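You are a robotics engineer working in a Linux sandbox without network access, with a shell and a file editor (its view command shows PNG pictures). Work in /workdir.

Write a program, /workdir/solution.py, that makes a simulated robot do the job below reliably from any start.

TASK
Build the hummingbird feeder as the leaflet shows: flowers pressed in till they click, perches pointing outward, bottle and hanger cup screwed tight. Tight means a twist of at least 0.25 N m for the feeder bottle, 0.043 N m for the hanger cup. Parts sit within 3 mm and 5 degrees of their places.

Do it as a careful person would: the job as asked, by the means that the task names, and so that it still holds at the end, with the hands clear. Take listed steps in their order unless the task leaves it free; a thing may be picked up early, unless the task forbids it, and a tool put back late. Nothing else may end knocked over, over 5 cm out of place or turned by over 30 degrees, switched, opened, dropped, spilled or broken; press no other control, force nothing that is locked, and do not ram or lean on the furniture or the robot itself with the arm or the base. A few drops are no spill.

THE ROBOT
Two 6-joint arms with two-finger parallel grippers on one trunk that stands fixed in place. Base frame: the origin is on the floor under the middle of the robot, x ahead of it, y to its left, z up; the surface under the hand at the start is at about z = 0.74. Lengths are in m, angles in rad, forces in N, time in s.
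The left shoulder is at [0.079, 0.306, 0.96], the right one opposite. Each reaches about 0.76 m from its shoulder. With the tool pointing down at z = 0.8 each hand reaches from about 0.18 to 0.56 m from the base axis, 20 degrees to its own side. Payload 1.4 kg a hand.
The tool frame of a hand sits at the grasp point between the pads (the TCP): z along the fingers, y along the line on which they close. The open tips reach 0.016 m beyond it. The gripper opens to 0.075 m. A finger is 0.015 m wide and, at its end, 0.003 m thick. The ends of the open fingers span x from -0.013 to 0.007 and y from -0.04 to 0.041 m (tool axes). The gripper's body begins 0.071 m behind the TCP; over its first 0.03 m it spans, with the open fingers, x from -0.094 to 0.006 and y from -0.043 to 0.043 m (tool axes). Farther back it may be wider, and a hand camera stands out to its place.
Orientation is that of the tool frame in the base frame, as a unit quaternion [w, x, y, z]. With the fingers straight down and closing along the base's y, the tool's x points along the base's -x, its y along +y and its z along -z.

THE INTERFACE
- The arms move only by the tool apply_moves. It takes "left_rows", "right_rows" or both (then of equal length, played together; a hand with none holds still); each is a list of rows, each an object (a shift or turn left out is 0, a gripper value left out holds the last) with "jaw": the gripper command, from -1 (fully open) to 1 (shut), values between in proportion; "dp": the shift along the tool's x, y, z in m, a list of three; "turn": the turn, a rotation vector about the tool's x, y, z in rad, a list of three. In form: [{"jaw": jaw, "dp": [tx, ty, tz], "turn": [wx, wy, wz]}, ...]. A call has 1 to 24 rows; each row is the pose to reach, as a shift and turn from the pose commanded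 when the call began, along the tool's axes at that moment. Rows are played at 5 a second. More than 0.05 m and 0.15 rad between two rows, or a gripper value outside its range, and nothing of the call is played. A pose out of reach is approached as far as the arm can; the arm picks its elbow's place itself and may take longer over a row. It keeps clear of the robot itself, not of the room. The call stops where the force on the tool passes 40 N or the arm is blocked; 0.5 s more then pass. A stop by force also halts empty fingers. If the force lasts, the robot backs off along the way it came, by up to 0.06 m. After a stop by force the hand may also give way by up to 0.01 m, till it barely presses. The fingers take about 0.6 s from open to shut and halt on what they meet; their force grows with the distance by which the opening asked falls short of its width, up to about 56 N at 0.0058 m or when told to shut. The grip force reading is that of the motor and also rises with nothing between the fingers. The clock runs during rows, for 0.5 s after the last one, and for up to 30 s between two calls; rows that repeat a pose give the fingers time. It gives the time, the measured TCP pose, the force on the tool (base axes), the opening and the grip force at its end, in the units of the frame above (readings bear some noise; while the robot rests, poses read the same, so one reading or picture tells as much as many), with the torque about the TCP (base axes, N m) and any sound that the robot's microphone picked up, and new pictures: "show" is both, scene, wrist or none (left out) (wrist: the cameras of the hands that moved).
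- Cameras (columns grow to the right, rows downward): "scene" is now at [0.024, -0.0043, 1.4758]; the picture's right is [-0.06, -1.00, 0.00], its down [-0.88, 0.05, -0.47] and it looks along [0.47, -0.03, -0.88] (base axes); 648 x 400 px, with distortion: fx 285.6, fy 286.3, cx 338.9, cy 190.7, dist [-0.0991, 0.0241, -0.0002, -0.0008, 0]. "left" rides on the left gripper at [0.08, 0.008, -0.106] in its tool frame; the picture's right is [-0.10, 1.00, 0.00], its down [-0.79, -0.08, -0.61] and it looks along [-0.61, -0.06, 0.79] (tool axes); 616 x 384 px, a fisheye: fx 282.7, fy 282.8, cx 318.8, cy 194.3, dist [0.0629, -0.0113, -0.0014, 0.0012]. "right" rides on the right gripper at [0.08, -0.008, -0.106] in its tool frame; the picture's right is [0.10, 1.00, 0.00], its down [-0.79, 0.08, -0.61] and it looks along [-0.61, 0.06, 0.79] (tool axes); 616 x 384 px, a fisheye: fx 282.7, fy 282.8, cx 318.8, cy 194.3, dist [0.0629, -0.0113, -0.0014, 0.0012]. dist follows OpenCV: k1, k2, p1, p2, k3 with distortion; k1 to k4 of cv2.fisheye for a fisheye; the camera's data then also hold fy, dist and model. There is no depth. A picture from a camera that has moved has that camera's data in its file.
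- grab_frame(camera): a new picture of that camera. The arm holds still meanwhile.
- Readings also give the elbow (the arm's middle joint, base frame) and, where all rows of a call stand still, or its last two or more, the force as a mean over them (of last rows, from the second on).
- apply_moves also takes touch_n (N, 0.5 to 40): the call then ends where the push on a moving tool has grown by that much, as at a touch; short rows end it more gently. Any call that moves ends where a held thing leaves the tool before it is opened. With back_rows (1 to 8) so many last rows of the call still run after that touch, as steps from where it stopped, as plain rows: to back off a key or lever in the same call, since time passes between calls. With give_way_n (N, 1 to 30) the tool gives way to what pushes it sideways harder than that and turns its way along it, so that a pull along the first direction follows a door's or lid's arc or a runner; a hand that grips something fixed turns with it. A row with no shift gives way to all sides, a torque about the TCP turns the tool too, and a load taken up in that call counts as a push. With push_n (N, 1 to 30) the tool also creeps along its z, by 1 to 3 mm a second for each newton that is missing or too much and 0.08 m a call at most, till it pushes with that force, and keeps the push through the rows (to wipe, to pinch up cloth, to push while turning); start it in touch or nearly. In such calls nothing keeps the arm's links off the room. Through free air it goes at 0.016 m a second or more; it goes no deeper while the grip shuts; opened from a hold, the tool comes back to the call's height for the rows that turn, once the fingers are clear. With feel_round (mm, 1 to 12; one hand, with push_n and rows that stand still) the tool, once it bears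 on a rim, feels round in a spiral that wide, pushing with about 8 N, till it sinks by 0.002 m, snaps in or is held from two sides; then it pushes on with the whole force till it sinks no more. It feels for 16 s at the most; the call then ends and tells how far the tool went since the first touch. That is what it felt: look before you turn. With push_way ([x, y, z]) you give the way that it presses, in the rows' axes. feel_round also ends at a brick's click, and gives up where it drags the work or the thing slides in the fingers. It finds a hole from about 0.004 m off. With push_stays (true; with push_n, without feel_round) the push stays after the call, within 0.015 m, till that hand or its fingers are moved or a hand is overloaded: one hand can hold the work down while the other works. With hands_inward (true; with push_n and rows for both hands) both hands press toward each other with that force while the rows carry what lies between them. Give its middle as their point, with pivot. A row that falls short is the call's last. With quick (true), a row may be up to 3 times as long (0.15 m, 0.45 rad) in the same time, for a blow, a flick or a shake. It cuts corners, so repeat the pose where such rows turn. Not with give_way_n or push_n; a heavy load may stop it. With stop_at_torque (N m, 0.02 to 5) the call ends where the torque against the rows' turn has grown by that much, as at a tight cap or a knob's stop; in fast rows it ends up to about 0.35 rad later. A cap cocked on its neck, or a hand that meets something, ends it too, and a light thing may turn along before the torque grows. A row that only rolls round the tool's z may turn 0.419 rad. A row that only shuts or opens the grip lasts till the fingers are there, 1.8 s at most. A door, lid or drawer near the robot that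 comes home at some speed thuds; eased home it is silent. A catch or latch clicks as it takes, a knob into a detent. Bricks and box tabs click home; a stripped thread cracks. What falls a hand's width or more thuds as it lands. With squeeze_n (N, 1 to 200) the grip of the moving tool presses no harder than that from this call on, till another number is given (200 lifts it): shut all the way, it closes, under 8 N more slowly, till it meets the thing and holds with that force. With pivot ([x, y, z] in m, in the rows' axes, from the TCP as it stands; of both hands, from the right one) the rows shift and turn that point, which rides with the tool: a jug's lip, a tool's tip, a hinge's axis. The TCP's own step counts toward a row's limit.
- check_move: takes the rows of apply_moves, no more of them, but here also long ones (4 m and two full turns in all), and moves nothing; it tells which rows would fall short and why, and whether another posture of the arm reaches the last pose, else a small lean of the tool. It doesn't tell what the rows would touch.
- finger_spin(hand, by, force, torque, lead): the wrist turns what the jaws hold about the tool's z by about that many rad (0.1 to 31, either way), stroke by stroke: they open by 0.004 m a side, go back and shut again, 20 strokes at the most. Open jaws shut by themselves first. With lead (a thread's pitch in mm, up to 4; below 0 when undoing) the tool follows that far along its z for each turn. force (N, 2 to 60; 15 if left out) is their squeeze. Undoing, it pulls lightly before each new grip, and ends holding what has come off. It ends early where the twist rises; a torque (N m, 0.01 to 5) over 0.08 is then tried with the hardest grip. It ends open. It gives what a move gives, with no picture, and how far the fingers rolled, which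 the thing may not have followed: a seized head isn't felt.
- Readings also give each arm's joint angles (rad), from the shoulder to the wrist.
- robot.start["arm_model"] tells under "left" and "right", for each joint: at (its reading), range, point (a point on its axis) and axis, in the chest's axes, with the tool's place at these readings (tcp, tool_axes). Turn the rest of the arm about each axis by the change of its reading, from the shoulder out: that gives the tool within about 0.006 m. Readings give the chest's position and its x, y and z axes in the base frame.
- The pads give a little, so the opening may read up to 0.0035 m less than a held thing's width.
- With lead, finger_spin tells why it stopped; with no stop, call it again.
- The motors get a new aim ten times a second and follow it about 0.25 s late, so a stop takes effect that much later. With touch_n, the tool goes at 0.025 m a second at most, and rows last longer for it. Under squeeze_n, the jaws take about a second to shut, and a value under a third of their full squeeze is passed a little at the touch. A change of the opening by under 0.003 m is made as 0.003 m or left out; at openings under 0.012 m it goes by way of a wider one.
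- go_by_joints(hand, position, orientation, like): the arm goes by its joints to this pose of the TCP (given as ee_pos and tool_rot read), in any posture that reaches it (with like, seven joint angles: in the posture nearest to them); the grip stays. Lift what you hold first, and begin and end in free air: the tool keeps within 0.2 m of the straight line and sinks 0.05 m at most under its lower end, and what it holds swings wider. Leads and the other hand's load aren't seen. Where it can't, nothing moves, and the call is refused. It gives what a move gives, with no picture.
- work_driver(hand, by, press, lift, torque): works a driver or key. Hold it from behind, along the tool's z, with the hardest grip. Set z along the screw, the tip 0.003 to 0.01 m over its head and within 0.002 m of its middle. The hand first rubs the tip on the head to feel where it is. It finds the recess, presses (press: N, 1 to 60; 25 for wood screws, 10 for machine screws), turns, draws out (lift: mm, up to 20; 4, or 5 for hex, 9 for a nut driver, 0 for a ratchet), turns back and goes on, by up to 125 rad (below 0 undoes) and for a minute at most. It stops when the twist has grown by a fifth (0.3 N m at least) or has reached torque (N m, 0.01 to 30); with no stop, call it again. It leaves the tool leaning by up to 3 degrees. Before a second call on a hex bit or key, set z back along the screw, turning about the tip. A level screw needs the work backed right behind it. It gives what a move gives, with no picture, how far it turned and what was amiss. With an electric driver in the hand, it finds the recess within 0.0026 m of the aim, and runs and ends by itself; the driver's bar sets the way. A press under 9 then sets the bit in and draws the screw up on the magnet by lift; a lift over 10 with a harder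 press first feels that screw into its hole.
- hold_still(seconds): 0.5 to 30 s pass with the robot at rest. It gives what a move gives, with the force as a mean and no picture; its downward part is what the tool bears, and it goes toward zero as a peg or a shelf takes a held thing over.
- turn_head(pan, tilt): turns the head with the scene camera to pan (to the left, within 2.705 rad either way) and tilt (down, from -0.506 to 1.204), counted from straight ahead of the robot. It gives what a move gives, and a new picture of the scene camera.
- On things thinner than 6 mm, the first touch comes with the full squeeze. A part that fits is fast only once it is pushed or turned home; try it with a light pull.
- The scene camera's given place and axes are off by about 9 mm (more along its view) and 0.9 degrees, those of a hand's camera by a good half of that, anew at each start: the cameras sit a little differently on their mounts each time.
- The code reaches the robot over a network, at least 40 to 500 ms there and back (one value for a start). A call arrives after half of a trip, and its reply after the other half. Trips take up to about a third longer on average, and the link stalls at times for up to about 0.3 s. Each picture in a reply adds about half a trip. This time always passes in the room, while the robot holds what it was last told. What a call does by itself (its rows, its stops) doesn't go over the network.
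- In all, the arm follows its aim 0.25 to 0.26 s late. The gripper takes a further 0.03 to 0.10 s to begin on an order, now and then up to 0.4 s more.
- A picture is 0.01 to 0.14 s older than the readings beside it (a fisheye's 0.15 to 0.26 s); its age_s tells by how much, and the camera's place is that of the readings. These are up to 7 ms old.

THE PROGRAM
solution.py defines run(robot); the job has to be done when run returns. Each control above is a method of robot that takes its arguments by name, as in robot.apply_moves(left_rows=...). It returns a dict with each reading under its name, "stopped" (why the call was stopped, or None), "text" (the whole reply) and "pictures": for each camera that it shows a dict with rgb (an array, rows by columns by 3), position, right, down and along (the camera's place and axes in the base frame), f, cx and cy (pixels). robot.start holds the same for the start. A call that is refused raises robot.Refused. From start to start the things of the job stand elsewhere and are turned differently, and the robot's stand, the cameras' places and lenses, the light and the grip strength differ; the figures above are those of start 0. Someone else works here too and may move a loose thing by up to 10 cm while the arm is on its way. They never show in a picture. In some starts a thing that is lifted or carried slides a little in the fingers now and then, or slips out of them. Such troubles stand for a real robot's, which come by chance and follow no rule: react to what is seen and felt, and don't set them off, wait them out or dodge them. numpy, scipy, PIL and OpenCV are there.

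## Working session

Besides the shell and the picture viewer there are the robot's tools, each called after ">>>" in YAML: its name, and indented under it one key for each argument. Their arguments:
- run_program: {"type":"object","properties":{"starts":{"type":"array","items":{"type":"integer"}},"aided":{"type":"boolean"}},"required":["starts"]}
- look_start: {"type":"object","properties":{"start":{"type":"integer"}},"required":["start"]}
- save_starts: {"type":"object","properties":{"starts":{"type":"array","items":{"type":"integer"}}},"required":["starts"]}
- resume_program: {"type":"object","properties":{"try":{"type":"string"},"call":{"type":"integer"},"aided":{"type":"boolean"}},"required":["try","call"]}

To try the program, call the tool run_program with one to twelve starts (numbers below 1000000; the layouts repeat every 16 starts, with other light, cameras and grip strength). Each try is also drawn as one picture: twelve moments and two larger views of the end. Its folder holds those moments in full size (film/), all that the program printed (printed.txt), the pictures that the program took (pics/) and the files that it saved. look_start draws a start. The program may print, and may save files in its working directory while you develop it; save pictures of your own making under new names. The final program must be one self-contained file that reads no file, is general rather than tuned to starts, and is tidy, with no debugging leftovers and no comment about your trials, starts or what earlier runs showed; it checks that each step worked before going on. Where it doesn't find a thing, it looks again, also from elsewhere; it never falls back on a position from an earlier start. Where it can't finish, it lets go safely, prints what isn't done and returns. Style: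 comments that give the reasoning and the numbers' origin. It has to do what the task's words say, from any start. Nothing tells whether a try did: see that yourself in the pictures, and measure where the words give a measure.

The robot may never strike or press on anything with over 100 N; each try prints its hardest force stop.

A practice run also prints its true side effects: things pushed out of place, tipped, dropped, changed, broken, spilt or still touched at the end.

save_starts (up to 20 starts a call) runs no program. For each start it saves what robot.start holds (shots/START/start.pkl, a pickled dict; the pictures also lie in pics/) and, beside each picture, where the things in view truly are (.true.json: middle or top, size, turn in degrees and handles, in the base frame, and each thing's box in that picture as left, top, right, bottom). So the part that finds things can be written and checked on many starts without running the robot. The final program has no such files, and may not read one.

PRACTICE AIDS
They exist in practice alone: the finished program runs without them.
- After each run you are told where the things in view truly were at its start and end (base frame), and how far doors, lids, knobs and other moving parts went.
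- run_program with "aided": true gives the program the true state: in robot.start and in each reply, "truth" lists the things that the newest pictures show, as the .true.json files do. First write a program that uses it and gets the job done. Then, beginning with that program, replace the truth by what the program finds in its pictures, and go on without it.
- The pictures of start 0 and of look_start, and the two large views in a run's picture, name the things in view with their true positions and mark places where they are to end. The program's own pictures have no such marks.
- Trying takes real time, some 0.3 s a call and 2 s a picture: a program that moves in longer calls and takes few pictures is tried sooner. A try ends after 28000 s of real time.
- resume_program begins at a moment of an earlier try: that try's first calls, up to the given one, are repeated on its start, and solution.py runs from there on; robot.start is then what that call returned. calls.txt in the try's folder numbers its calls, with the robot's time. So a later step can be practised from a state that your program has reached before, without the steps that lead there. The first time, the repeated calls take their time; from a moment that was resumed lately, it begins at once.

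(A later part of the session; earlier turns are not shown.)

```bash
cd /workdir/dev; sed -n 1001,1450p sol.py
```

```text
                             np.linalg.norm(steps[:, 3:], axis=1).max() / 0.13)
            postures += list(last + eased(int(count) + 2)[:, None] * (q - last))
            last = q
        self.follow(postures)

    def line_to(self, pose, count):
        start = self.pose()
        return self.solve_near(start @ from_twist(eased(count)[:, None] * to_twist(inverse(start) @ pose)))

    def glide(self, pose, pace=0.008):
        """In a straight line, at about that many m a row."""
        step = to_twist(inverse(self.pose()) @ pose)
        postures = self.line_to(pose, int(max(np.linalg.norm(step[:3]) / pace, np.linalg.norm(step[3:]) / 0.07)) + 2)
        if leeway(postures).min() < -0.02:
            raise Failed(f"the {self.side} arm cannot reach that far")
        self.follow(postures)

    def relax(self):
        """Aim where the joints are, so that they press on nothing."""
        aim = self.q + self.lead(0)
        self.play(self.spaced([(self.aim + aim) / 2, aim]))

    def press(self, point, force):
        """Push with a force at a point of the hand, building it up over a second."""
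        aim = self.q + self.lead(0) + self.winding(self.q, point, force)
        try:
            self.play(self.spaced(self.aim + eased(5)[:, None] * (aim - self.aim)))
        except Failed:
            pass  # a hard push counts as a blocked arm; what it has done shows in the part

    def set_jaw(self, opening, **options):
        self.jaw = float(np.clip(opening, 0, FULL_OPENING))
        self.play(self.aim[None], **options)

    def load(self):
        """The weight (N) that the hand bears."""
        return -self.robot.hold_still(seconds=2)[self.side + "_force"][2]

    def gripping(self):
        """Whether the shut fingers have a thing of the expected width between them; the pads give by up to 3.5 mm."""
        return self.width > max(self.span - 4 * MM, 0.4 * self.span)

    def view(self):
        return View(self.robot.grab_frame(camera=self.side)["pictures"][self.side], self.camera, self.cast)


def finger_spheres():
    """(x, y from the pad's plane, z, radius) of spheres that fill one finger."""
    out = []
    for z in (14, 11, 8, 4, 0, -5, -10, -16, -23, -31, -41, -53):
        x, inner, outer = (np.interp(z, FINGER[:, 0], FINGER[:, k]) for k in (1, 2, 3))
        inner *= z < -25  # the pads themselves are flat
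        r = (outer - inner) / 2
        count = int((FINGER_EDGE - x - 2 * r) / max(1.6 * r, 3.2)) + 2
        out += [(along, inner + r, z, r) for along in np.linspace(x + r, FINGER_EDGE - r, count)]
    return np.array(out) * MM


FINGER_SPHERES = finger_spheres()
# Finger slide, roll housing and camera with its stalk (tool frame), and the links (link, x, z, radius), in mm:
# from the task's figures for the gripper, and from the arm's outline in the other cameras.
BODY_SPHERES = np.array([(x, y, -84, 20) for x in (-80, -56, -32, -8) for y in (-30, 0, 30)]
                        + [(-44, 0, z, 37) for z in (-115, -145, -175, -200)]
                        + [(10, 0, -122, 16), (35, 0, -124, 14), (60, 0, -122, 14), (88, 0, -118, 27)]) * MM
LINK_SPHERES = ([(1, 0, z, 50) for z in (130, 200, 264)] + [(2, x, 60, 48) for x in (40, 90, 140, 190, 245)]
                + [(3, 37, 20, 48), (3, 74, 35, 48)])


def hand_spheres(opening):
    finger = FINGER_SPHERES + [0, opening / 2, 0, 0]
    return np.vstack([finger, finger * [1, -1, 1, 1], BODY_SPHERES])


def arm_spheres(frames, opening):
    """Centres (..., n, 3) and radii of spheres round the whole arm."""
    hand = hand_spheres(opening)
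    links = [apply(frames[..., link, :, :], np.array([x, 0, z]) * MM) for link, x, z, _ in LINK_SPHERES]
    return (np.concatenate([apply(frames[..., 5, :, :], hand[:, :3])] + links, -2),
            np.r_[hand[:, 3], [r * MM for *_, r in LINK_SPHERES]])


def gaps(centres, radii, other_centres, other_radii):
    """For each of the first spheres, the gap to the nearest of the others."""
    squares = (centres ** 2).sum(-1)[..., None] + (other_centres ** 2).sum(-1) - 2 * centres @ other_centres.T
    return (np.sqrt(np.maximum(squares, 0)) - other_radii).min(-1) - radii


# ---------------------------------------------------------------- the kinds of things, and how to hold them

class Grips:
    """Hand poses in a part's frame, with the width between the pads and whether they do for mounting."""

    def __init__(self, shape, spots, weight):
        """spots: (middle between the pads, turns of the closing line y, width, mm from the fingertips, mounts)."""
        poses, widths, mounts = [], [], []
        for middle, turns, width, inset, mount in spots:
            some = combos(shift(*np.multiply(middle, MM)), turns, turn(Y, circle(24)), turn(Z, [0, np.pi]),
                          shift(z=(inset - FINGER[-1, 0]) * MM))
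            some = some[self.gap(shape, some, (width + 5) * MM) > 1.5 * MM]
            poses.append(some)
            widths += [width * MM] * len(some)
            mounts.append(-some[:, 2, 2] > mount)
        self.poses, self.widths, self.mounts = np.concatenate(poses), np.array(widths), np.concatenate(mounts)
        # Thin spots make poor grips, and so do those far from the middle of a heavy part: the pads hold
        # about 0.08 N m before it swings round.
        levers = np.linalg.norm(self.poses[:, :3, 3] - shape.centre, axis=1)
        self.costs = 0.8 * (self.widths < 6 * MM) + 4 * ramp(weight * levers, 0.07, 0.09)

    @staticmethod
    def gap(shape, poses, opening):
        """How near the fingers are to the part itself."""
        hand = hand_spheres(opening)
        return (shape.distance(apply(poses, hand[:, :3]), 0.05) - hand[:, 3]).min(-1)


class Kind:
    """period: the turn about z after which it looks the same.  tumbles: the orientations to try when it may
    lie any way.  level: it normally stands flat.  twins: poses that look nearly like its own.
    squeeze (N): enough to carry it, too little to dent it.  weight (N): as the hand reads it."""

    def __init__(self, name, shape, colour, period, tumbles=None, level=False, spots=(), squeeze=25, weight=0.0,
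                 screwed=False, twins=()):
        self.name, self.shape, self.colour, self.period, self.twins = name, shape, colour, period, twins
        self.tumbles, self.level, self.squeeze, self.weight, self.screwed = tumbles, level, squeeze, weight, screwed
        self.grips = Grips(shape, spots, weight) if spots else None


def half_turn(count):
    return turn(Z, circle(count, np.pi))


def end_for_end(middle, count):
    """A part's poses when it is turned over about the middle of its wall."""
    return shift(z=middle) @ half_turn(count) @ turn(X, np.pi) @ shift(z=-middle)


# A grip mounts its part if the fingers point down the part's axis at least this well (a cosine).
# What is to be screwed has to be held straight from behind.
SLANTED, STRAIGHT, NEVER = 0.49, 0.999, 2  # up to 60 degrees off the axis; on it; not at all
# The spots' places and widths are those of the shapes' walls.
BASIN = Kind("basin", basin_shape(), CLEAR, 2 * np.pi / 3, level=True, weight=2.0,
             spots=[((x, y, 15), turn(Z, angle), 16.6, 5.5, NEVER)
                    for (x, y), angle in zip(on_thirds(SOCKET_CIRCLE + 3), THIRDS)])
COVER = Kind("cover", cover_shape(), RED, 2 * np.pi / 3, all_turns(120, 4, 2 * np.pi / 3), level=True,
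             spots=[((0, 0, z), half_turn(9), 46.6, 5.5, SLANTED) for z in (12, 14.5)])
FLOWER = Kind("flower", flower_shape(), YELLOW, np.pi / 3, all_turns(100, 2, np.pi / 3),
              spots=[((0, 0, 20), half_turn(3), 22.9, 4.5, SLANTED), ((0, 0, 5), half_turn(6), 7.4, 5, NEVER),
                     ((0, 0, 20), turn(Z, 30 * DEG) @ half_turn(3), 24.9, 4.5, NEVER)])
PERCH = Kind("perch", perch_shape(), GREEN, 2 * np.pi, all_turns(150, 20),
             spots=[((0, 0, 28), half_turn(1), 13.1, 6, SLANTED), ((2, 0, 31), half_turn(1), 13.1, 4.5, SLANTED),
                    ((0, 0, 8), half_turn(2), 10.1, 5, NEVER), ((21, 0, 25), turn(X, circle(12, np.pi)), 5, 4, NEVER)]
             + [((33.5, y, 25), turn(Y, circle(12, np.pi)) @ turn(Z, np.pi / 2), 5, 4, NEVER) for y in (-13, 13)])
BOTTLE = Kind("bottle", bottle_shape(), RED, 0, all_turns(500, 1), squeeze=45, weight=1.6, screwed=True,
              twins=end_for_end(73 * MM, 1),
              spots=[((0, 0, z), half_turn(4), 55, 10, mount)
                     for z, mount in ((42, NEVER), (56, NEVER), (80, NEVER), (108, STRAIGHT))]
              + [((0, 0, 9), half_turn(12), 25.2, 6, NEVER)])
CUP = Kind("hanger cup", cup_shape(), COPPER, np.pi, all_turns(180, 3, np.pi), squeeze=15, screwed=True,
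           twins=end_for_end(23 * MM, 4),
           spots=[((0, 0, 24), half_turn(12), 45.2, 6, STRAIGHT), ((0, 0, 3.5), half_turn(12), 18.8, 5, NEVER)])
# The boards that the parts came on are only known as obstacles.
BOARDS = [Kind("flower board", flower_board_shape(), BOARD, np.pi, level=True),
          Kind("perch board", perch_board_shape(), BOARD, 2 * np.pi, level=True),
          Kind("bottle rack", rack_shape(), BOARD, 2 * np.pi, level=True)]
# The gripper's body and roll housing, as far as they hide things from the other camera.
HAND_BODY = Shape([(prism(oblong(-94, 6, -43, 43), -101, -57), NOTHING),
                   (prism(ring(32, 10, (-44, 0)), -200, -100), NOTHING)])

# How far a thing may have shifted unseen: standing flat, lying any way, in the fingers, mounted.
SLACK_LEVEL, SLACK_LOOSE = spread((0.02, 0.02, 0), (0, 0, 0.2)), spread(0.008, 0.15)
SLACK_HELD, SLACK_MOUNTED = spread(3 * MM, 0.15), spread(2.5 * MM, 0.1)


class Thing(Node):
    def __init__(self, belief, kind):
        self.kind, self.shape, self.known, self.slack = kind, kind.shape, False, SLACK_LOOSE
        self.failed, self.turned = [], 0.0  # the picks that did not work; how far it has been screwed down
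        super().__init__(belief, None, np.eye(4), np.zeros(6))

    def give(self):
        """Its motions along and about the axes in which it gives: at its middle, its seat or the pads."""
        seat = np.eye(4) if isinstance(self.parent, Thing) else inverse(self.value)
        axes = adjoint(shift(*self.shape.centre) if self.parent is None else seat)
        axes[5] *= self.kind.period > 0  # no picture shows a round thing's turn about its axis
        return axes

    def blur(self, deviation):
        return self.give() @ super().blur(deviation) @ self.give().T

    def put(self, parent, pose, deviation, slack):
        self.reset(parent, pose if parent is None else inverse(parent.pose()) @ pose, deviation)
        self.known, self.slack = True, slack

    def lose(self):
        self.put(None, self.pose(), SLACK_LOOSE, SLACK_LOOSE)
        self.known = False

    def stand(self, pose, doubt):
        """Level on the table at this place and heading."""
        pose = shift(pose[0, 3], pose[1, 3], TABLE) @ turn(Z, heading(pose))
        self.put(None, pose, spread((doubt, doubt, 1 * MM), (0.003, 0.003, doubt / 0.04)), SLACK_LEVEL)

    def trouble(self, arm):
        """An added cost for each grip: those like one that has failed are tried last."""
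        poses = self.kind.grips.poses
        return sum((3 * ramp(angle_between(poses, pick.grip), 0.7, 0) for pick in self.failed if pick.arm is arm),
                   np.zeros(len(poses)))

    def middle(self):
        return apply(self.pose(), self.shape.centre)[0]


# ---------------------------------------------------------------- what is where

def support(count):
    """The share of an outline that was found; a few points alone prove little."""
    return count[0] / (count[1] + 4)


def evidence(covariance, normal, gradient):
    """The log likelihood, but for a constant, of a measurement under a prior."""
    blend = np.eye(6) + covariance @ normal
    return (gradient @ np.linalg.solve(blend, covariance @ gradient) - np.linalg.slogdet(blend)[1]) / 2


class Fit:
    """A shape, with all that is mounted on it, laid on its edges in a view."""

    def __init__(self, view, members, others, pose, prior, reaches):
        start = pose
        for reach in reaches:
            self.measured = [pose @ local for _, local in members]
            own = [(shape, where) for (shape, _), where in zip(members, self.measured)]
            self.terms = [view.measure(shape, where, others + own, reach) for shape, where in own]
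            normal, gradient, self.count = (sum(values) for values in zip(*self.terms))
            axes = adjoint(pose)
            self.normal, drift = axes.T @ normal @ axes, to_twist(inverse(start) @ pose)
            change = np.linalg.solve(np.eye(6) + prior @ self.normal, prior @ (axes.T @ gradient + self.normal @ drift))
            pose = pose @ from_twist(change - drift)
        self.pose, self.support = pose, support(self.count)
        if members[0][0].glossy.any():
            self.distrust(apply(inverse(pose), view.pose[:3, 3])[0], members[0][0])

    def distrust(self, eye, shape):
        """Reflections shift a glossy outline by about a pixel and change its width, which looks like depth.
        Seen end on, it tells no tilt."""
        sight = unit(eye - shape.centre)
        tilt = 0.01 + 0.1 * ramp(abs(sight[2]), 0.75, 0.87)
        near = adjoint(self.pose @ shift(z=np.clip(eye[2], 0.02, 0.13) if tilt > 0.02 else shape.centre[2]))
        errors = near @ np.c_[np.diag(spread(0.6 * MM, tilt)), spread(4 * MM * sight, 0),
                              spread(0, 0.06 * np.cross(Z, sight))]
        normal, gradient, count = self.terms[0]
        blend = np.linalg.inv(np.eye(6) + normal @ errors @ errors.T)
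        self.terms[0] = blend @ normal, blend @ gradient, count
        self.normal = adjoint(self.pose).T @ blend @ normal @ adjoint(self.pose)


MOVED, ANYWHERE = 0.13, 0.3  # how far a thing is sought: others move things by up to 0.1 m
NARROW, WIDE = (5, 4, 3, 2, 2), (12, 10, 8, 6, 4, 3, 2, 2)  # how far (px) edges are sought, step by step


class Scene:
    """Both arms and all things in one estimate, and its update from pictures."""

    def __init__(self, robot):
        self.robot, self.belief, self.chance = robot, Belief(), np.random.default_rng(0)
        self.sounds = []  # what either arm's calls have heard of the part in work
        self.left, self.right = self.arms = [Arm(robot, self.belief, side, self.sounds) for side in ("left", "right")]
        self.left.other, self.right.other = self.right, self.left
        self.parts = [Thing(self.belief, kind) for kind in [BASIN, COVER, BOTTLE, CUP] + [FLOWER, PERCH] * 3]
        self.boards = [Thing(self.belief, kind) for kind in BOARDS]
        self.things = self.parts + self.boards
        self.basin, self.cover, self.bottle, self.cup = self.parts[:4]
        picture = robot.turn_head(pan=0.0, tilt=1.0)["pictures"]["scene"]  # straight ahead shows the whole table
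        # The task gives about 9 mm and 0.9 degrees for this camera's error.
        self.head = Node(self.belief, None, camera_pose(picture), spread((5 * MM, 5 * MM, 9 * MM), 0.012))

    def clicked(self):
        """A flower snaps as it goes home, and pops if it is pulled out again."""
        return self.sounds[-1:] == ["snap"]

    def family(self, thing):
        return [thing] + [part for part in self.things if part.known and part.parent is thing]

    def members(self, thing):
        back = inverse(thing.pose())
        return [(part.shape, back @ part.pose()) for part in self.family(thing)]

    def bodies(self, without):
        return ([(thing.shape, thing.pose()) for thing in self.things if thing.known and thing not in without]
                + [(shape, arm.pose()) for arm in self.arms if arm.hand not in without
                   for shape in (fingers_shape(arm.width), HAND_BODY)])

    def known_points(self, without):
        clouds = [apply(part.pose(), part.shape.skin(3 * MM)[0])
                  for part in self.parts if part.known and part not in without]
        return np.vstack(clouds + [np.zeros((0, 3))])

    def relative(self, node, other):
        """How a node's pose as seen from another changes with the estimated quantities, in its own axes."""
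        return adjoint(inverse(node.pose())) @ (node.jacobian() - other.jacobian())

    def doubt(self, node, other):
        rows = self.relative(node, other)
        return rows @ self.belief.covariance @ rows.T

    def linearised(self, view, nodes, fit):
        """A fit as normal equations for all estimated quantities."""
        normal, gradient = 0, 0
        for node, measured, (node_normal, node_gradient, _) in zip(nodes, fit.measured, fit.terms):
            own, rows = adjoint(measured), self.relative(node, view.camera)
            weight = own.T @ node_normal @ own
            miss = to_twist(inverse(measured) @ view.pose @ inverse(view.camera.pose()) @ node.pose())
            normal = normal + rows.T @ weight @ rows
            gradient = gradient + rows.T @ (own.T @ node_gradient - weight @ miss)
        return normal, gradient

    def update(self, view, nodes, fit):
        for _ in range(3):
            covariance = self.belief.step(*self.linearised(view, nodes, fit))
        self.belief.accept(covariance)
        view.pose = view.camera.pose()

    def see_fingers(self, arm, view):
        """The fingers' outline ties the camera to the hand.  Tells whether it was found."""
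        fingers, prior = [(fingers_shape(arm.width), np.eye(4))], self.doubt(arm.hand, arm.camera)
        # The camera may be farther off its place than edges are sought, most of all along its view.
        starts = view.pose @ combos(shift([0, -0.006, 0.006]), shift(y=[0, -0.006, 0.006]), shift(z=[0, -0.012, 0.012]))
        fit = max((Fit(view, fingers, [], start @ inverse(view.pose) @ arm.pose(), prior, (8, 6, 4, 3, 2, 2))
                   for start in starts),
                  key=lambda fit: fit.support)
        if fit.support > 0.55:
            self.update(view, [arm.hand], fit)
        return fit.support > 0.55

    def rematch(self, view, thing, reach):
        """Poses near the believed one, shifted and turned on the table, that suit the colours in a view."""
        spacing = 0.7 * match_cell(thing.shape.radius)
        skins = [(apply(local, shape.skin(spacing)[0]), shape.skin(spacing)[1]) for shape, local in self.members(thing)]
        turns = turn(Z, np.arange(-55, 61 if reach < ANYWHERE else 301, 5) * DEG) @ frame(thing.pose()[:3, :3])
        return match_poses([view], np.vstack([s[0] for s in skins]), np.concatenate([s[1] for s in skins]), turns,
                           thing.middle(), reach, (0,) if thing.slack is SLACK_LEVEL else (0, 0.008), 3,
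                           self.known_points(self.family(thing)))

    def observe(self, view, thing, reach=MOVED):
        """Update the estimate with a thing's outline in a view.  Tells whether it was found.

        If it is not where it should be, it is sought as far as it may have slid or, by reach, been moved.
        With no reach it is taken to have stayed put.
        """
        view.pose = view.camera.pose()
        family, members, pose = self.family(thing), self.members(thing), thing.pose()
        others = self.bodies(family)
        tight, slack = self.doubt(thing, view.camera), thing.blur(thing.slack) * (reach > 0)
        # True fits find 0.6 to 0.9 of an outline, false ones under half.  Reflections break up the bottle's.
        sure = 0.5 if self.bottle in family else 0.62
        fit = Fit(view, members, others, pose, tight, NARROW)
        if fit.support < sure + 0.15 and (reach or thing.parent):
            starts = [pose]
            if fit.support < sure and thing.parent is None:
                starts += self.rematch(view, thing, reach)
            elif fit.support < sure and reach:
                steps = 1.5 * np.vstack([np.eye(6), -np.eye(6)]) * thing.slack
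                starts += list(pose @ from_twist(steps @ thing.give().T))
                if fit.support < sure - 0.2 and thing.parent is not self.basin:  # a long part's free end swings far
                    across = thing.shape.radius * np.array([0, 0.1, -0.1, 0.2, -0.2])
                    starts += list(view.pose @ combos(shift(across), shift(y=across))[1:] @ inverse(view.pose) @ pose)
            for start in starts:
                wide = Fit(view, members, others, start, tight + slack, WIDE)
                if wide.support > fit.support + (0.06 if start is pose or thing.parent is None else 0.12):
                    fit = wide
                if fit.support > sure + 0.15:
                    break
            for twin in thing.kind.twins if reach and thing.parent is not self.basin else ():
                flipped = Fit(view, members, others, pose @ twin, tight + slack, WIDE)
                if flipped.support > max(fit.support + 0.15, sure - 0.05):
                    thing.put(thing.parent, flipped.pose, thing.slack, thing.slack)
                    raise Changed(f"the {thing.kind.name} is the other way round")
        if fit.support < sure - 0.15 or fit.count[0] < 18:
            return False
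        miss = fit.normal @ to_twist(inverse(pose) @ fit.pose)
        # It counts as moved if that makes the picture e ** 3 = 20 times as likely.
        moved = evidence(tight + slack, fit.normal, miss) > evidence(tight, fit.normal, miss) + 3
        if moved and (fit.support < sure - 0.05 or fit.count[0] < 28):
            return False
        if moved and thing.slack is SLACK_LEVEL:
            thing.stand(fit.pose, 0.02)
        elif moved:
            thing.put(thing.parent, fit.pose, thing.slack, thing.slack)
        self.update(view, family, fit)
        if thing.slack is SLACK_LOOSE:
            self.ground(thing)
        return True

    def ground(self, thing):
        """A loose part that is found near the table's top, or under it, rests on it."""
        points = apply(thing.pose(), thing.shape.vertices)
        lowest = points[points[:, 2].argmin()]
        miss = TABLE - lowest[2]
        if miss > -3 * MM:
            row = np.r_[Z, np.cross(lowest, Z)] @ thing.jacobian() / (1.5 * MM)
            self.belief.accept(self.belief.step(np.outer(row, row), row * miss / (1.5 * MM)))

    def identify(self, views, place, things):
        """Which of these unplaced things lies at a place, and how, by the last two views.

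        The arm must still be where it took the last one.
        """
        retry, views = len(views) > 2, views[-2:]
        # It may lie on a board or, if it has been dropped there, on the basin.
        tried, lifts = [], np.arange(0, 0.04 if np.linalg.norm(place - self.basin.middle()) < 0.08 else 0.011, 0.005)
        for thing in {thing.kind: thing for thing in things}.values():
            kind = thing.kind
            points, colours = kind.shape.skin(0.7 * match_cell(kind.shape.radius))
            level = turn(Z, circle(round(kind.period / (3 * DEG)), kind.period)) if kind.level else None
            for turns in (level, kind.tumbles):
                if turns is None or (kind.level and turns is not level and tried[-1][0] > 0.55):
                    continue
                flat = turns is level
                # Both views together tell most, but only where the arm's error is the same in both.
                poses = [pose for some, heights in ((views, lifts), (views[:1], (0,)), (views[1:], (0,)))
                         for pose in match_poses(some, points, colours, turns, place, 0.02 + 0.7 * kind.shape.radius,
                                                 (0,) if flat else heights, 2 if flat else 4, self.known_points(()))]
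                if thing in self.boards:  # its colour, so like the table's, may not tell its heading
                    poses += list(shift(*place[:2], TABLE) @ level[::4])
                fits = [self.judge(views, kind.shape, pose, flat) + (thing, flat) for pose in poses]
                tried.append(max(fits, key=lambda entry: entry[0]))
        score, pose, thing, flat = max(tried, key=lambda entry: entry[0])
        twins = [self.judge(views, thing.shape, pose @ twin, flat) for twin in thing.kind.twins]
        score, pose = max([(score, pose)] + [entry for entry in twins if entry[0] > score + 0.08],
                          key=lambda entry: entry[0])
        for twist in self.chance.normal(0, spread(2 * MM, 0.18), (12, 6)):  # out of a false minimum
            if 0.4 < score < 0.82 and not flat:
                start = pose @ shift(*thing.shape.centre) @ from_twist(twist) @ shift(*-thing.shape.centre)
                score, pose = max((score, pose), self.judge(views, thing.shape, start, flat),
                                  key=lambda entry: entry[0])
        # Reflections break up the bottle's outline; a board's is faint, and may be half hidden under parts.
        if score < (0.48 if thing.kind is BOTTLE else 0.6 if thing in self.parts else 0.45 if retry else 0.55):
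            return None
        if thing.kind is BOTTLE:  # it is eight-sided and lies on one of its flats
            pose = pose @ turn(Z, np.arctan2(pose[2, 1], pose[2, 0]))
        if flat:
            thing.stand(pose, 3 * MM)
        else:
            thing.put(None, pose, spread(3 * MM, 0.1), SLACK_LOOSE)
        self.observe(views[-1], thing, 0)
        return thing

    def judge(self, views, shape, pose, flat):
        """A guessed pose refined on the views in turn, each of which may be off by its own error; and its support."""
```

```bash
cd /workdir/dev; sed -n 1451,1900p sol.py
```

```text
        members, others, counts = [(shape, np.eye(4))], self.bodies(()), []
        deviation = spread((0.01, 0.01, 2 * MM), (0.005, 0.005, 0.1)) if flat else spread(8 * MM, 0.25)
        doubt = prior = np.diag(deviation ** 2)
        for view, reaches in zip(views * 2, (WIDE, WIDE, WIDE[2:], WIDE[2:])):
            fit = Fit(view, members, others, pose, doubt, reaches)
            doubt = np.linalg.inv(np.linalg.inv(prior) + fit.normal) + np.diag(spread(2.5 * MM, 0.01) ** 2)
            pose, counts = fit.pose, counts + [fit.count]
            if len(counts) == 2 and max(map(support, counts)) < 0.3:
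                break
        return support(sum(counts[-2:])), pose


# ---------------------------------------------------------------- paths

# The robot's own deck and the arms' feet on it, triangulated from the cameras: front, half width, bottom, top.
DECK, FEET = (0.159, 0.43, 0.795, 0.861), (0.13, 0.4, 0.86, 0.93)
SHY = 0.01  # by check_move, the robot keeps its arms about this far from them
ROOM = 0.02  # clearance sought on free paths: the arm runs up to 0.01 m off its aim
WALL_YS = np.arange(-0.7, 0.6, 0.02)


def from_deck(points):
    x, y, z = np.moveaxis(points, -1, 0)
    return np.min([np.linalg.norm(np.maximum([x - front, abs(y) - half, np.maximum(bottom - z, z - top)], 0), axis=0)
                   for front, half, bottom, top in (DECK, FEET)], 0)


def from_refusal(arm, postures, opening):
    """How far the arm, by its readings, stays from where the robot stops it before the deck."""
    centres, radii = arm_spheres(arm.origin @ link_frames(arm.sign, postures), opening)
    return (from_deck(centres) - radii).min(-1) - SHY


class Motion(Scene):
    """Clearances, routes, and places to look from."""

    def __init__(self, robot):
        super().__init__(robot)
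        self.wall, self.edge = np.full(len(WALL_YS), 9.0), 0.0  # x of the leaflets' feet and the table's near edge
        self.niche = np.zeros(len(WALL_YS))  # how much room is known behind those feet, low down
        self.wary = 0.045  # the arms' bulk keeps this much farther from the leaflets; less once they are calibrated

    def wall_at(self, y):
        return np.interp(y, WALL_YS, self.wall)

    def clearance(self, centres, radii, without=(), limit=ROOM, table=True):
        """The least gap from each set of spheres (..., n, 3) to the room and the things that nobody holds."""
        x, y, z = np.moveaxis(centres, -1, 0)
        # The leaflets stand 0.27 m high and lean back by 14 degrees or more.
        niche = np.interp(y, WALL_YS, self.niche) * ramp(z - TABLE, 0.27, 0.12)
        lean = np.maximum(np.minimum(0.25 * (z - TABLE), 0.055), niche) - self.wary * ramp(radii, 0.003, 0.01)
        wall = np.hypot(np.maximum(self.wall_at(y) + lean - x, 0), np.maximum(z - TABLE - 0.27, 0))
        # Brushing the table does no harm, so it counts as 2 mm farther away.
        floor = z - TABLE + 2 * MM if table else 1
        return np.minimum((np.minimum(floor, wall) - radii).min(-1), self.from_things(centres, radii, without, limit))

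    def from_things(self, centres, radii, without, limit=ROOM):
        gap = np.minimum(from_deck(centres) - radii, limit)
        radii = np.broadcast_to(radii, gap.shape)
        for thing in self.things:
            if thing.known and thing not in without and all(thing is not arm.held for arm in self.arms):
                near = np.linalg.norm(centres - thing.middle(), axis=-1) < thing.shape.radius + radii + limit
                for some in (near & (radii < 0.008), near & (radii >= 0.008)):
                    if some.any():
                        reach = limit + radii[some].max()
                        distance = thing.shape.distance(apply(inverse(thing.pose()), centres[some]), reach)
                        gap[some] = np.minimum(gap[some], distance - radii[some])
        return gap.min(-1)

    def spheres(self, arm, postures, without=()):
        """Spheres round the arm and what it holds."""
        frames = arm.joints.frames(postures)
        centres, radii = arm_spheres(frames, arm.width)
        if arm.held and arm.held not in without:
            points = apply(arm.held.value, arm.held.shape.skin(8 * MM)[0])
            centres = np.concatenate([centres, apply(frames[..., 5, :, :], points)], -2)
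            radii = np.r_[radii, np.full(len(points), 2 * MM)]
        return centres, radii

    def room(self, arm, postures, elbow_room=0.0):
        """The arm's clearance in these postures; the other arm counts as nearer by elbow_room."""
        centres, radii = self.spheres(arm, postures)
        other_centres, other_radii = self.spheres(arm.other, arm.other.q)
        apart = np.array([gaps(some, radii, other_centres, other_radii).min() for some in centres])
        return np.min([self.clearance(centres, radii), apart - elbow_room, from_refusal(arm, postures, arm.width)], 0)

    def free(self, arm, corners, ends):
        """Whether a path keeps its distance.  Near its ends (place, clearance) it only has to gain on theirs."""
        postures = np.vstack([np.linspace(a, b, int(abs(b - a).max() / 0.045) + 2)
                              for a, b in zip(corners, corners[1:])])
        places = arm.read_pose(postures)[:, :3, 3]
        needed = np.minimum(*(gap - 2 * MM + 0.15 * np.linalg.norm(places - place, axis=1) for place, gap in ends))
        needed = np.minimum(needed, 0.9 * ROOM)
        return all((self.room(arm, postures[k::3]) >= needed[k::3]).all() for k in range(min(3, len(postures))))

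    def plain_ways(self, arm, goal, ends):
        """Free ways that go straight, or first and last up or along the fingers."""
        poses = arm.joints.frames(np.array([arm.q, goal]))[:, 5]
        lifts = shift([0, -0.03, -0.07, -0.03], 0, [0.04, 0.08, 0.1, 0.17])
        raised = [[[]] + [[q] for q in arm.solve(np.vstack([lifts @ pose, pose @ shift(z=[-0.045])])) if leeway(q) > 0]
                  for pose in poses]
        # Far from its ends a path stays high if it can, as something may have been moved under it.
        low = (poses[:, 2, 3] < TABLE + 0.085) & (np.linalg.norm(poses[0, :2, 3] - poses[1, :2, 3]) > 0.08)
        ways = sorted(((a, b) for a in raised[0] for b in raised[1]),
                      key=lambda way: (np.array([len(way[0]), len(way[1])]) != low).sum())
        return (a + b + [goal] for a, b in ways if self.free(arm, [arm.q] + a + b + [goal], ends))

    def winding_ways(self, arm, goal, ends):
        """Free ways through tight places: trees of random, mostly upward steps grow from both ends till they meet."""
        trees = [[arm.q]], [[goal]]
        for k in range(240):
            tree, other = trees[k % 2], trees[1 - k % 2]
            path = tree[self.chance.integers(len(tree), size=2).max()]  # young branches are preferred
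            pose = arm.joints.frames(path[-1])[5]
            step = self.chance.normal(spread(0.04 * Z, 0), spread(0.04, 0.3)) * self.chance.choice([0.3, 1])
            q = arm.solve((shift(*step[:3]) @ pose @ from_twist(step * spread(0, 1)))[None])[0]
            if leeway(q) > 0 and self.free(arm, [path[-1], q], ends):
                tree.append(path + [q])
                rest = other[self.chance.integers(len(other), size=2).max()]
                if self.free(arm, [q, rest[-1]], ends):
                    way = tree[-1] + rest[::-1]
                    yield self.shortened(arm, way[::-1] if k % 2 else way, ends)

    def shortened(self, arm, way, ends):
        """A way without its start and its needless corners."""
        if len(way) == 1:
            return []
        k = next((k for k in range(len(way) - 1, 1, -1) if self.free(arm, [way[0], way[k]], ends)), 1)
        return [way[k]] + self.shortened(arm, way[k:], ends)

    def route(self, arm, goal, then=()):
        """Corners of a free path to a posture, or None.  then: postures that the robot also has to allow from there."""
        if leeway(goal) < -0.02 or not np.isfinite(then).all():
            return None
        both = np.array([arm.q, goal])
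        ends = list(zip(arm.read_pose(both)[:, :3, 3], self.room(arm, both)))
        for ways in (self.plain_ways, self.winding_ways):
            for way in islice(ways(arm, goal, ends), 2):
                if arm.allowed(way + list(then)):
                    return way
        return None

    def go(self, arm, goal, then=()):
        corners = self.route(arm, goal, then)
        if corners is None:
            raise Blocked(f"the {arm.side} arm finds no free way")
        arm.travel(corners)

    def park(self, *arms):
        """To the side, out of the other arm's way and the head camera's sight."""
        for arm in arms:
            goal = arm.solve((shift(0.24, -0.47 * arm.sign, 0.96) @ turn(Z, -0.5 * arm.sign) @ DOWN)[None])[0]
            if abs(goal - arm.q).max() > 0.1:
                self.go(arm, goal)

    def make_room(self, arm, point):
        if np.linalg.norm(arm.other.pose()[:2, 3] - point[:2]) < 0.4:
            self.park(arm.other)

    def look(self, arm, *where, **how):
        self.post(arm, *where, **how)
        return arm.view()

    def post(self, arm, point, unlike=(), distance=0.16, height=0.03, without=()):
        """Take the arm's camera near a point, from a direction unlike the given ones.

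        height: the hand stays that far above the table, for things not yet known.
        """
        turns = combos(turn(Z, circle(12)), turn(Y, np.array([10, -15, -35]) * DEG),
                       turn(X, np.array([-25, 0, 25]) * DEG), DOWN)
        # Above the picture's middle, so that the fingers stay short of the point and do not hide it.
        aims = [np.array([0, -np.sin(up), np.cos(up)]) * distance * k
                for up in (0.15, 0.32, 0.48) for k in (1, 1.15, 1.35, 1.6)]
        poses = shift(*point) @ combos(turns, shift(*-apply(arm.camera.value, np.array(aims)).T))
        postures = arm.solve(poses)
        eyes = (poses @ arm.camera.value)[:, :3, 3]
        ways = unit(point - eyes)
        # Best is near, little to move, from above, and at least 60 degrees from the earlier directions.
        cost = (np.linalg.norm(point - eyes, axis=1) / 0.04 + 0.6 * np.linalg.norm(postures - arm.q, axis=1)
                + 4 * ramp(ways[:, 2], -0.5, -0.2) + sum(4 * ramp(ways @ way, 0.5, 1.0) for way in unlike))
        good = np.flatnonzero((leeway(postures) > 0.1) & (poses[:, 2, 3] > TABLE + height + 0.02))
        other = self.spheres(arm.other, arm.other.q, without)

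        def suits(k):
            sight = point - ways[k] * np.arange(0.03, 0.13, 0.008)[:, None]
            return (min(gaps(sight, 0.0, *other).min(), self.from_things(sight, 0.0, without)) > 6 * MM
                    and self.room(arm, postures[k][None], 0.025)[0] > 0.8 * ROOM)

        for k in islice(filter(suits, good[np.argsort(cost[good])]), 0, 40, 8):  # neighbours in rank would fail alike
            corners = self.route(arm, postures[k])
            if corners:
                return arm.travel(corners)
        raise Blocked(f"the {arm.side} arm finds no place to look from")


# ---------------------------------------------------------------- finding the things

CELL = 3 * MM  # of maps of the table: about one pixel of the head camera


def peaks(values, xs, ys, z, width, least):
    """The places of a map's local maxima, highest first."""
    i, j = np.nonzero((values == ndimage.maximum_filter(values, width)) & (values > least))
    return np.c_[xs[i], ys[j], np.full(len(i), z)][np.argsort(-values[i, j])]


class Finder(Motion):
    """Calibration, and the search for things: coarsely from the head, then closely from the hands."""

    def overview(self):
        self.park(*self.arms)
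        picture = self.robot.grab_frame(camera="scene")["pictures"]["scene"]
        return View(picture, self.head, colour_cast(picture["rgb"]))

    def overviews(self):
        """Ever more views of the table, for as long as something is missing."""
        yield self.overview()
        for y in (-0.1, -0.3, -0.5, 0.1, 0.3):
            for x in (self.edge + 0.06, self.edge + 0.22):
                point = np.array([x, y, TABLE])
                with suppress(Failed):
                    yield self.look(self.nearer(point), point, distance=0.27, height=0.09)

    def nearer(self, point):
        """The arm on that side; the other one makes room."""
        arm = self.left if point[1] > 0 else self.right
        self.make_room(arm, point)
        return arm

    def map_table(self, view):
        """Where the leaflets stand (they are far less red than wood), and where the table begins."""
        xs = np.arange(0.14, 0.95, 0.004)
        a = chroma(view.from_above(xs, WALL_YS, TABLE))[0] - view.cast[0]
        paper = np.cumsum((a < 0.1) & (a > -0.2) & (xs[:, None] > 0.4), 0)
        span = 20  # cells: the step from wood to paper is sought over 0.08 m each way
        step = paper[2 * span:] - 2 * paper[span:-span] + paper[:-2 * span]
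        step[np.cumsum(np.cumsum(step > 0.6 * span, 0) > 0, 0) > span] = 0  # the nearest step counts
        feet = np.where(step.max(0) > 0.6 * span, xs[span:-span][step.argmax(0)], 9.0)
        self.wall = ndimage.minimum_filter1d(ndimage.median_filter(feet, 3), 3)
        # The floor can have the table's colour, so the edge is counted from the leaflets, 0.335 m behind it.
        self.edge = min(np.median(self.wall[abs(WALL_YS) < 0.35]), 0.75) - 0.335

    def calibrate(self):
        """Both hands look at the basin from many sides, which shows the errors of their joints and cameras."""
        for view in self.overviews():
            if view.camera is self.head:
                self.map_table(view)
                overview = view
            self.basin.stand(shift(0.45), 0.2)
            if self.observe(view, self.basin, ANYWHERE):
                break
        else:
            raise Failed("the basin is nowhere to be seen")
        for arm in self.arms:
            ways, found, fingers = [], 0, 0
            self.park(arm.other)
            while (found < 5 or fingers < 3) and len(ways) < 11:
                arm.jaw = 0.02 if len(ways) % 3 == 1 and fingers < 3 else FULL_OPENING
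                view = self.look(arm, self.basin.middle(), ways, 0.2, 0.09 if found < 2 else 0.07)
                ways.append(unit(self.basin.middle() - view.pose[:3, 3]))
                if fingers < 3:
                    fingers += self.see_fingers(arm, view)
                found += self.observe(view, self.basin)
            if found < 3 or not fingers:
                raise Failed(f"the {arm.side} camera does not make out the basin and its own fingers")
        overview.pose = self.head.pose()
        self.map_table(overview)
        self.wary = 0.008

    def uncovered(self, view, xs, ys, plane, things, behind=-0.008):
        """The cells of a map of the table, up to this far behind the leaflets' feet, that none of the things hides."""
        points = [apply(thing.pose(), thing.shape.skin(3 * MM)[0]) for thing in things if thing.known]
        covered = cv2.dilate(stamp(view.onto_plane(np.vstack(points), plane), xs, ys), np.ones((3, 3), np.uint8))
        return (1 - covered) * (xs[:, None] < self.wall_at(ys) + behind)

    def patches(self, view, kind, behind=-0.008):
        """Places where a view shows a kind's colour that no known thing explains, strongest first."""
        xs, ys = np.arange(self.edge - 0.05, 0.8, CELL), np.arange(-0.68, 0.5, CELL)
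        plane, blur = TABLE + min(kind.shape.radius / 2, 0.02), min(kind.shape.radius / 2, 0.025) / CELL
        free = cv2.erode(self.uncovered(view, xs, ys, plane, self.parts, behind), np.ones((3, 3), np.uint8))
        like = ndimage.gaussian_filter(likeness(kind.colour, view.from_above(xs, ys, plane), view.cast) * free, blur)
        return peaks(like, xs, ys, plane, int(3 * blur), 0.07)

    def outlines(self, view, kind):
        """Places where a view shows a board's outline, best first.  Its colour alone is too like the table's."""
        xs, ys, plane = np.arange(self.edge - 0.1, self.edge + 0.4, CELL), np.arange(-0.68, 0.5, CELL), TABLE + 0.008
        like = likeness(BOARD, view.from_above(xs, ys, plane), view.cast)
        slopes = np.array(np.gradient(ndimage.gaussian_filter(like, 1.2)))
        slopes = slopes * self.uncovered(view, xs, ys, plane, self.things) / np.maximum(np.hypot(*slopes), 0.12)
        steps, best = np.arange(-45, 46) * CELL, 0
        grid = np.stack(np.broadcast_arrays(steps[:, None], steps, 0), -1)
        for pose in turn(Z, circle(45, np.pi)):
            rim = np.gradient(ramp((abs(grid @ pose[:3, :2]) - kind.shape.vertices.max(0)[:2]).max(-1), CELL, -CELL))
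            match = sum(cv2.filter2D(slope, -1, kernel, borderType=cv2.BORDER_CONSTANT)
                        for slope, kernel in zip(slopes, rim))
            best = np.maximum(best, match / np.hypot(*rim).sum())
        return peaks(best * (xs[:, None] > self.edge + 0.06), xs, ys, plane, 25, 0.45)  # the table's edge is no board

    def inspect(self, place, things):
        """Close views of a place, and which of the things they show."""
        arm, kind = self.nearer(place), things[0].kind
        views, ways = [], []
        for _ in range(3):
            # Parts may lie all over a board, so no clear line of sight to its middle is asked for.
            distance, without = (0.27, self.things) if kind.colour == BOARD else (0.17, ())
            views.append(self.look(arm, place, ways, distance, 0.07, without))
            ways.append(unit(place - views[-1].pose[:3, 3]))
            self.recheck(views[-1], place)
            if len(views) == 1 and kind.colour != BOARD:
                spots = self.patches(views[0], kind, max(place[0] + 0.03 - self.wall_at(place[1]), -0.008))
                near = [spot for spot in spots if np.linalg.norm(spot - place) < 0.05]
                if not near:
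                    return
                place = min(near, key=lambda spot: np.linalg.norm(spot - place))
            if len(views) > 1 and self.identify(views, place, things):
                return

    def recheck(self, view, place):
        """Known things next to a place steady the camera's pose."""
        for part in self.parts:
            if part.known and part.parent is None and np.linalg.norm(part.middle() - place) < 0.1 + part.shape.radius:
                self.observe(view, part, 0)

    def forget_moved(self, view):
        """Loose parts whose colour is gone from their place in the head camera's view count as unknown."""
        if not self.observe(view, self.basin) and not self.observe(view, self.basin, ANYWHERE):
            self.basin.stand(self.basin.pose(), 0.03)
        for thing in self.parts[1:]:
            if thing.known and thing.parent is None:
                points = apply(inverse(view.pose) @ thing.pose(), thing.shape.skin(3 * MM)[0])
                in_sight = view.onto_plane(apply(view.pose, points), DECK[3])[:, 0].min() > DECK[0]
                like = likeness(thing.kind.colour, view.sample(view.project(points)[None]), view.cast)
                if in_sight and like.mean() < 0.12:
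                    thing.known = False

    def follow_up(self, view, things, find, tries):
        """Inspect the likeliest places in a view for as long as one of these like-coloured things is missing."""
        tried = []
        while len(tried) < tries and not all(thing.known for thing in things):
            missing = [thing for thing in things if not thing.known]
            ranked = [(rank, place) for kind in dict.fromkeys(thing.kind for thing in missing)
                      for rank, place in enumerate(find(view, kind))
                      if all(np.linalg.norm(place - old) > 0.6 * kind.shape.radius for old in tried)]
            if not ranked:
                return
            tried.append(min(ranked, key=lambda entry: entry[0])[1])
            with suppress(Failed):
                self.inspect(tried[-1], missing)

    def search(self):
        """Check the head camera's view for changes, and find the things whose place is not known."""
        for view in self.overviews():
            if view.camera is self.head:
                self.forget_moved(view)
            for colour in (RED, COPPER, YELLOW, GREEN):
                self.follow_up(view, [part for part in self.parts if part.kind.colour == colour], self.patches, 6)
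            if view.camera is self.head:
                self.follow_up(view, self.boards, self.outlines, 5)
            if all(part.known for part in self.parts):
                return

    def search_stands(self, things):
        """A dropped part may have bounced into the open back of a leaflet's stand; a hand then has room there too.

        This comes last, because the leaflets show pictures of the parts.
        """
        missing = [thing for thing in things if not thing.known]
        if missing:
            self.follow_up(self.overview(), missing, lambda view, kind: self.patches(view, kind, 0.09), 5)
        for x, y, _ in (thing.middle() for thing in missing if thing.known):
            self.niche = np.maximum(self.niche, (x + 0.04 - self.wall) * (abs(WALL_YS - y) < 0.09))


# ---------------------------------------------------------------- choosing grips

BACK = 0.035  # the fingers come to a grip, and leave it, straight along themselves from this far
LIFT = 0.03  # more than any part sits deep in its board or seat
LEAST = 1.2 * MM  # the tightest clearance that is planned for fingers: what they settle to
# In a tight spot grips are varied: less deep, nearer to an edge of the pads, leaning between their 15 degree steps.
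TWEAKS = combos(shift(z=[0, -2 * MM]), shift([0, -4 * MM, 4 * MM]), turn(Y, np.array([0, 5, -5]) * DEG))
# What is tried in turn, with the clearance asked; at the last a finger may brush a neighbour.
TIERS = ((TWEAKS[:1], 3 * MM), (TWEAKS, LEAST), (TWEAKS, -2.5 * MM))
HANDOVER = 2.5  # its cost, against those of tight or awkward grips
# The giver's hand poses that are tried for a hand-over: in front of the robot, a little above the table.
MEETINGS = combos(shift([0.33, 0.41]), shift(y=[-0.1, 0, 0.1]), shift(z=TABLE + np.array([0.09, 0.15])),
                  all_turns(70, 10))


Pick = namedtuple("Pick", "cost thing arm index grip width opening")


def awkwardness(postures, clearance, least=LEAST):
    """A cost for tight spots and for postures near the arm's limits; infinite where it does not go at all."""
    free = leeway(postures).min(-1)
    return np.where((free > 0.06) & (clearance > least),
                    2 * ramp(free, 0.35, 0.06) + np.maximum(6 - clearance / MM, 0) ** 2 / 8, np.inf)


def along(poses, distances):
    return poses[..., None, :, :] @ shift(z=-np.asarray(distances))


def lift_off(thing):
    """Up, and near the robot also forward, because its deck overhangs the table."""
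    return shift(0.025 * ramp(thing.middle()[0] - DECK[0], 0.09, 0.04), 0, LIFT)


class Planner(Finder):
    """Which hand takes a part, and how, so that it can be mounted; by way of the other hand if need be."""

    def hand_clearance(self, arm, postures, openings, without):
        """The least clearance over each row of postures (n, m, 6), with each row's opening."""
        least = np.full(len(postures), -1.0)
        for opening in np.unique(openings):
            rows = np.flatnonzero((openings == opening) & (leeway(postures).min(-1) > 0.06))
            for some in np.array_split(rows, len(rows) // 100 + 1):
                centres, radii = arm_spheres(arm.joints.frames(postures[some]), opening)
                least[some] = np.minimum(self.clearance(centres, radii, without, 6 * MM),
                                         from_refusal(arm, postures[some], opening)).min(-1)
        return least

    def picks(self, arm, thing, tweaks, least):
        """All ways to take a thing where it lies: the best variant of each grip, wide open or barely."""
        grips = thing.kind.grips
        poses = thing.pose() @ grips.poses
        # Fingers that point upward, or close steeply, would be in the table.
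        index = np.flatnonzero((poses[:, 2, 2] < 0.1)
                               & (abs(poses[:, 2, 1]) * (grips.widths / 2 + 4 * MM) < poses[:, 2, 3] - TABLE))
        index = index[leeway(arm.solve(poses[index])) > -0.1]
        varied, widths = combos(grips.poses[index], tweaks), np.repeat(grips.widths[index], len(tweaks))
        poses = thing.pose() @ varied
        postures = arm.solve(np.concatenate([along(poses, [0, 0.012, BACK]), (lift_off(thing) @ poses)[:, None]], 1))
        openings = np.minimum(widths + [[16 * MM], [9 * MM]], FULL_OPENING)
        costs = np.array([awkwardness(postures, self.hand_clearance(arm, postures, some, [thing]), least)
                          for some in openings])
        for row, k in zip(*np.nonzero(np.isfinite(costs))):
            gap = grips.gap(thing.shape, along(varied[k], [0, 0.01, 0.02]), openings[row, k]).min()
            costs[row, k] += 0.6 * row + ramp(gap, 4 * MM, 0) + 1.5 * (1 + poses[k, 2, 2]) if gap > 0 else np.inf
        # Where the hand already is, it has had the best look.
        costs += 1.5 * ramp(abs(np.nan_to_num(postures[:, 2]) - arm.q).max(-1), 0.15, 0.5)
        costs = costs.reshape(2, len(index), len(tweaks))
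        costs += 0.15 * np.linalg.norm(to_twist(tweaks) / spread(MM, 0.05), axis=1)
        if thing.kind.screwed:
            costs[:, grips.mounts[index], 1:] = np.inf
        extra, out = grips.costs + thing.trouble(arm), []
        for n in np.flatnonzero(np.isfinite(costs).any((0, 2))):
            row, tweak = np.unravel_index(costs[:, n].argmin(), (2, len(tweaks)))
            k = n * len(tweaks) + tweak
            out.append(Pick(costs[row, n, tweak] + extra[index[n]], thing, arm, index[n], varied[k], widths[k],
                            openings[row, k]))
```

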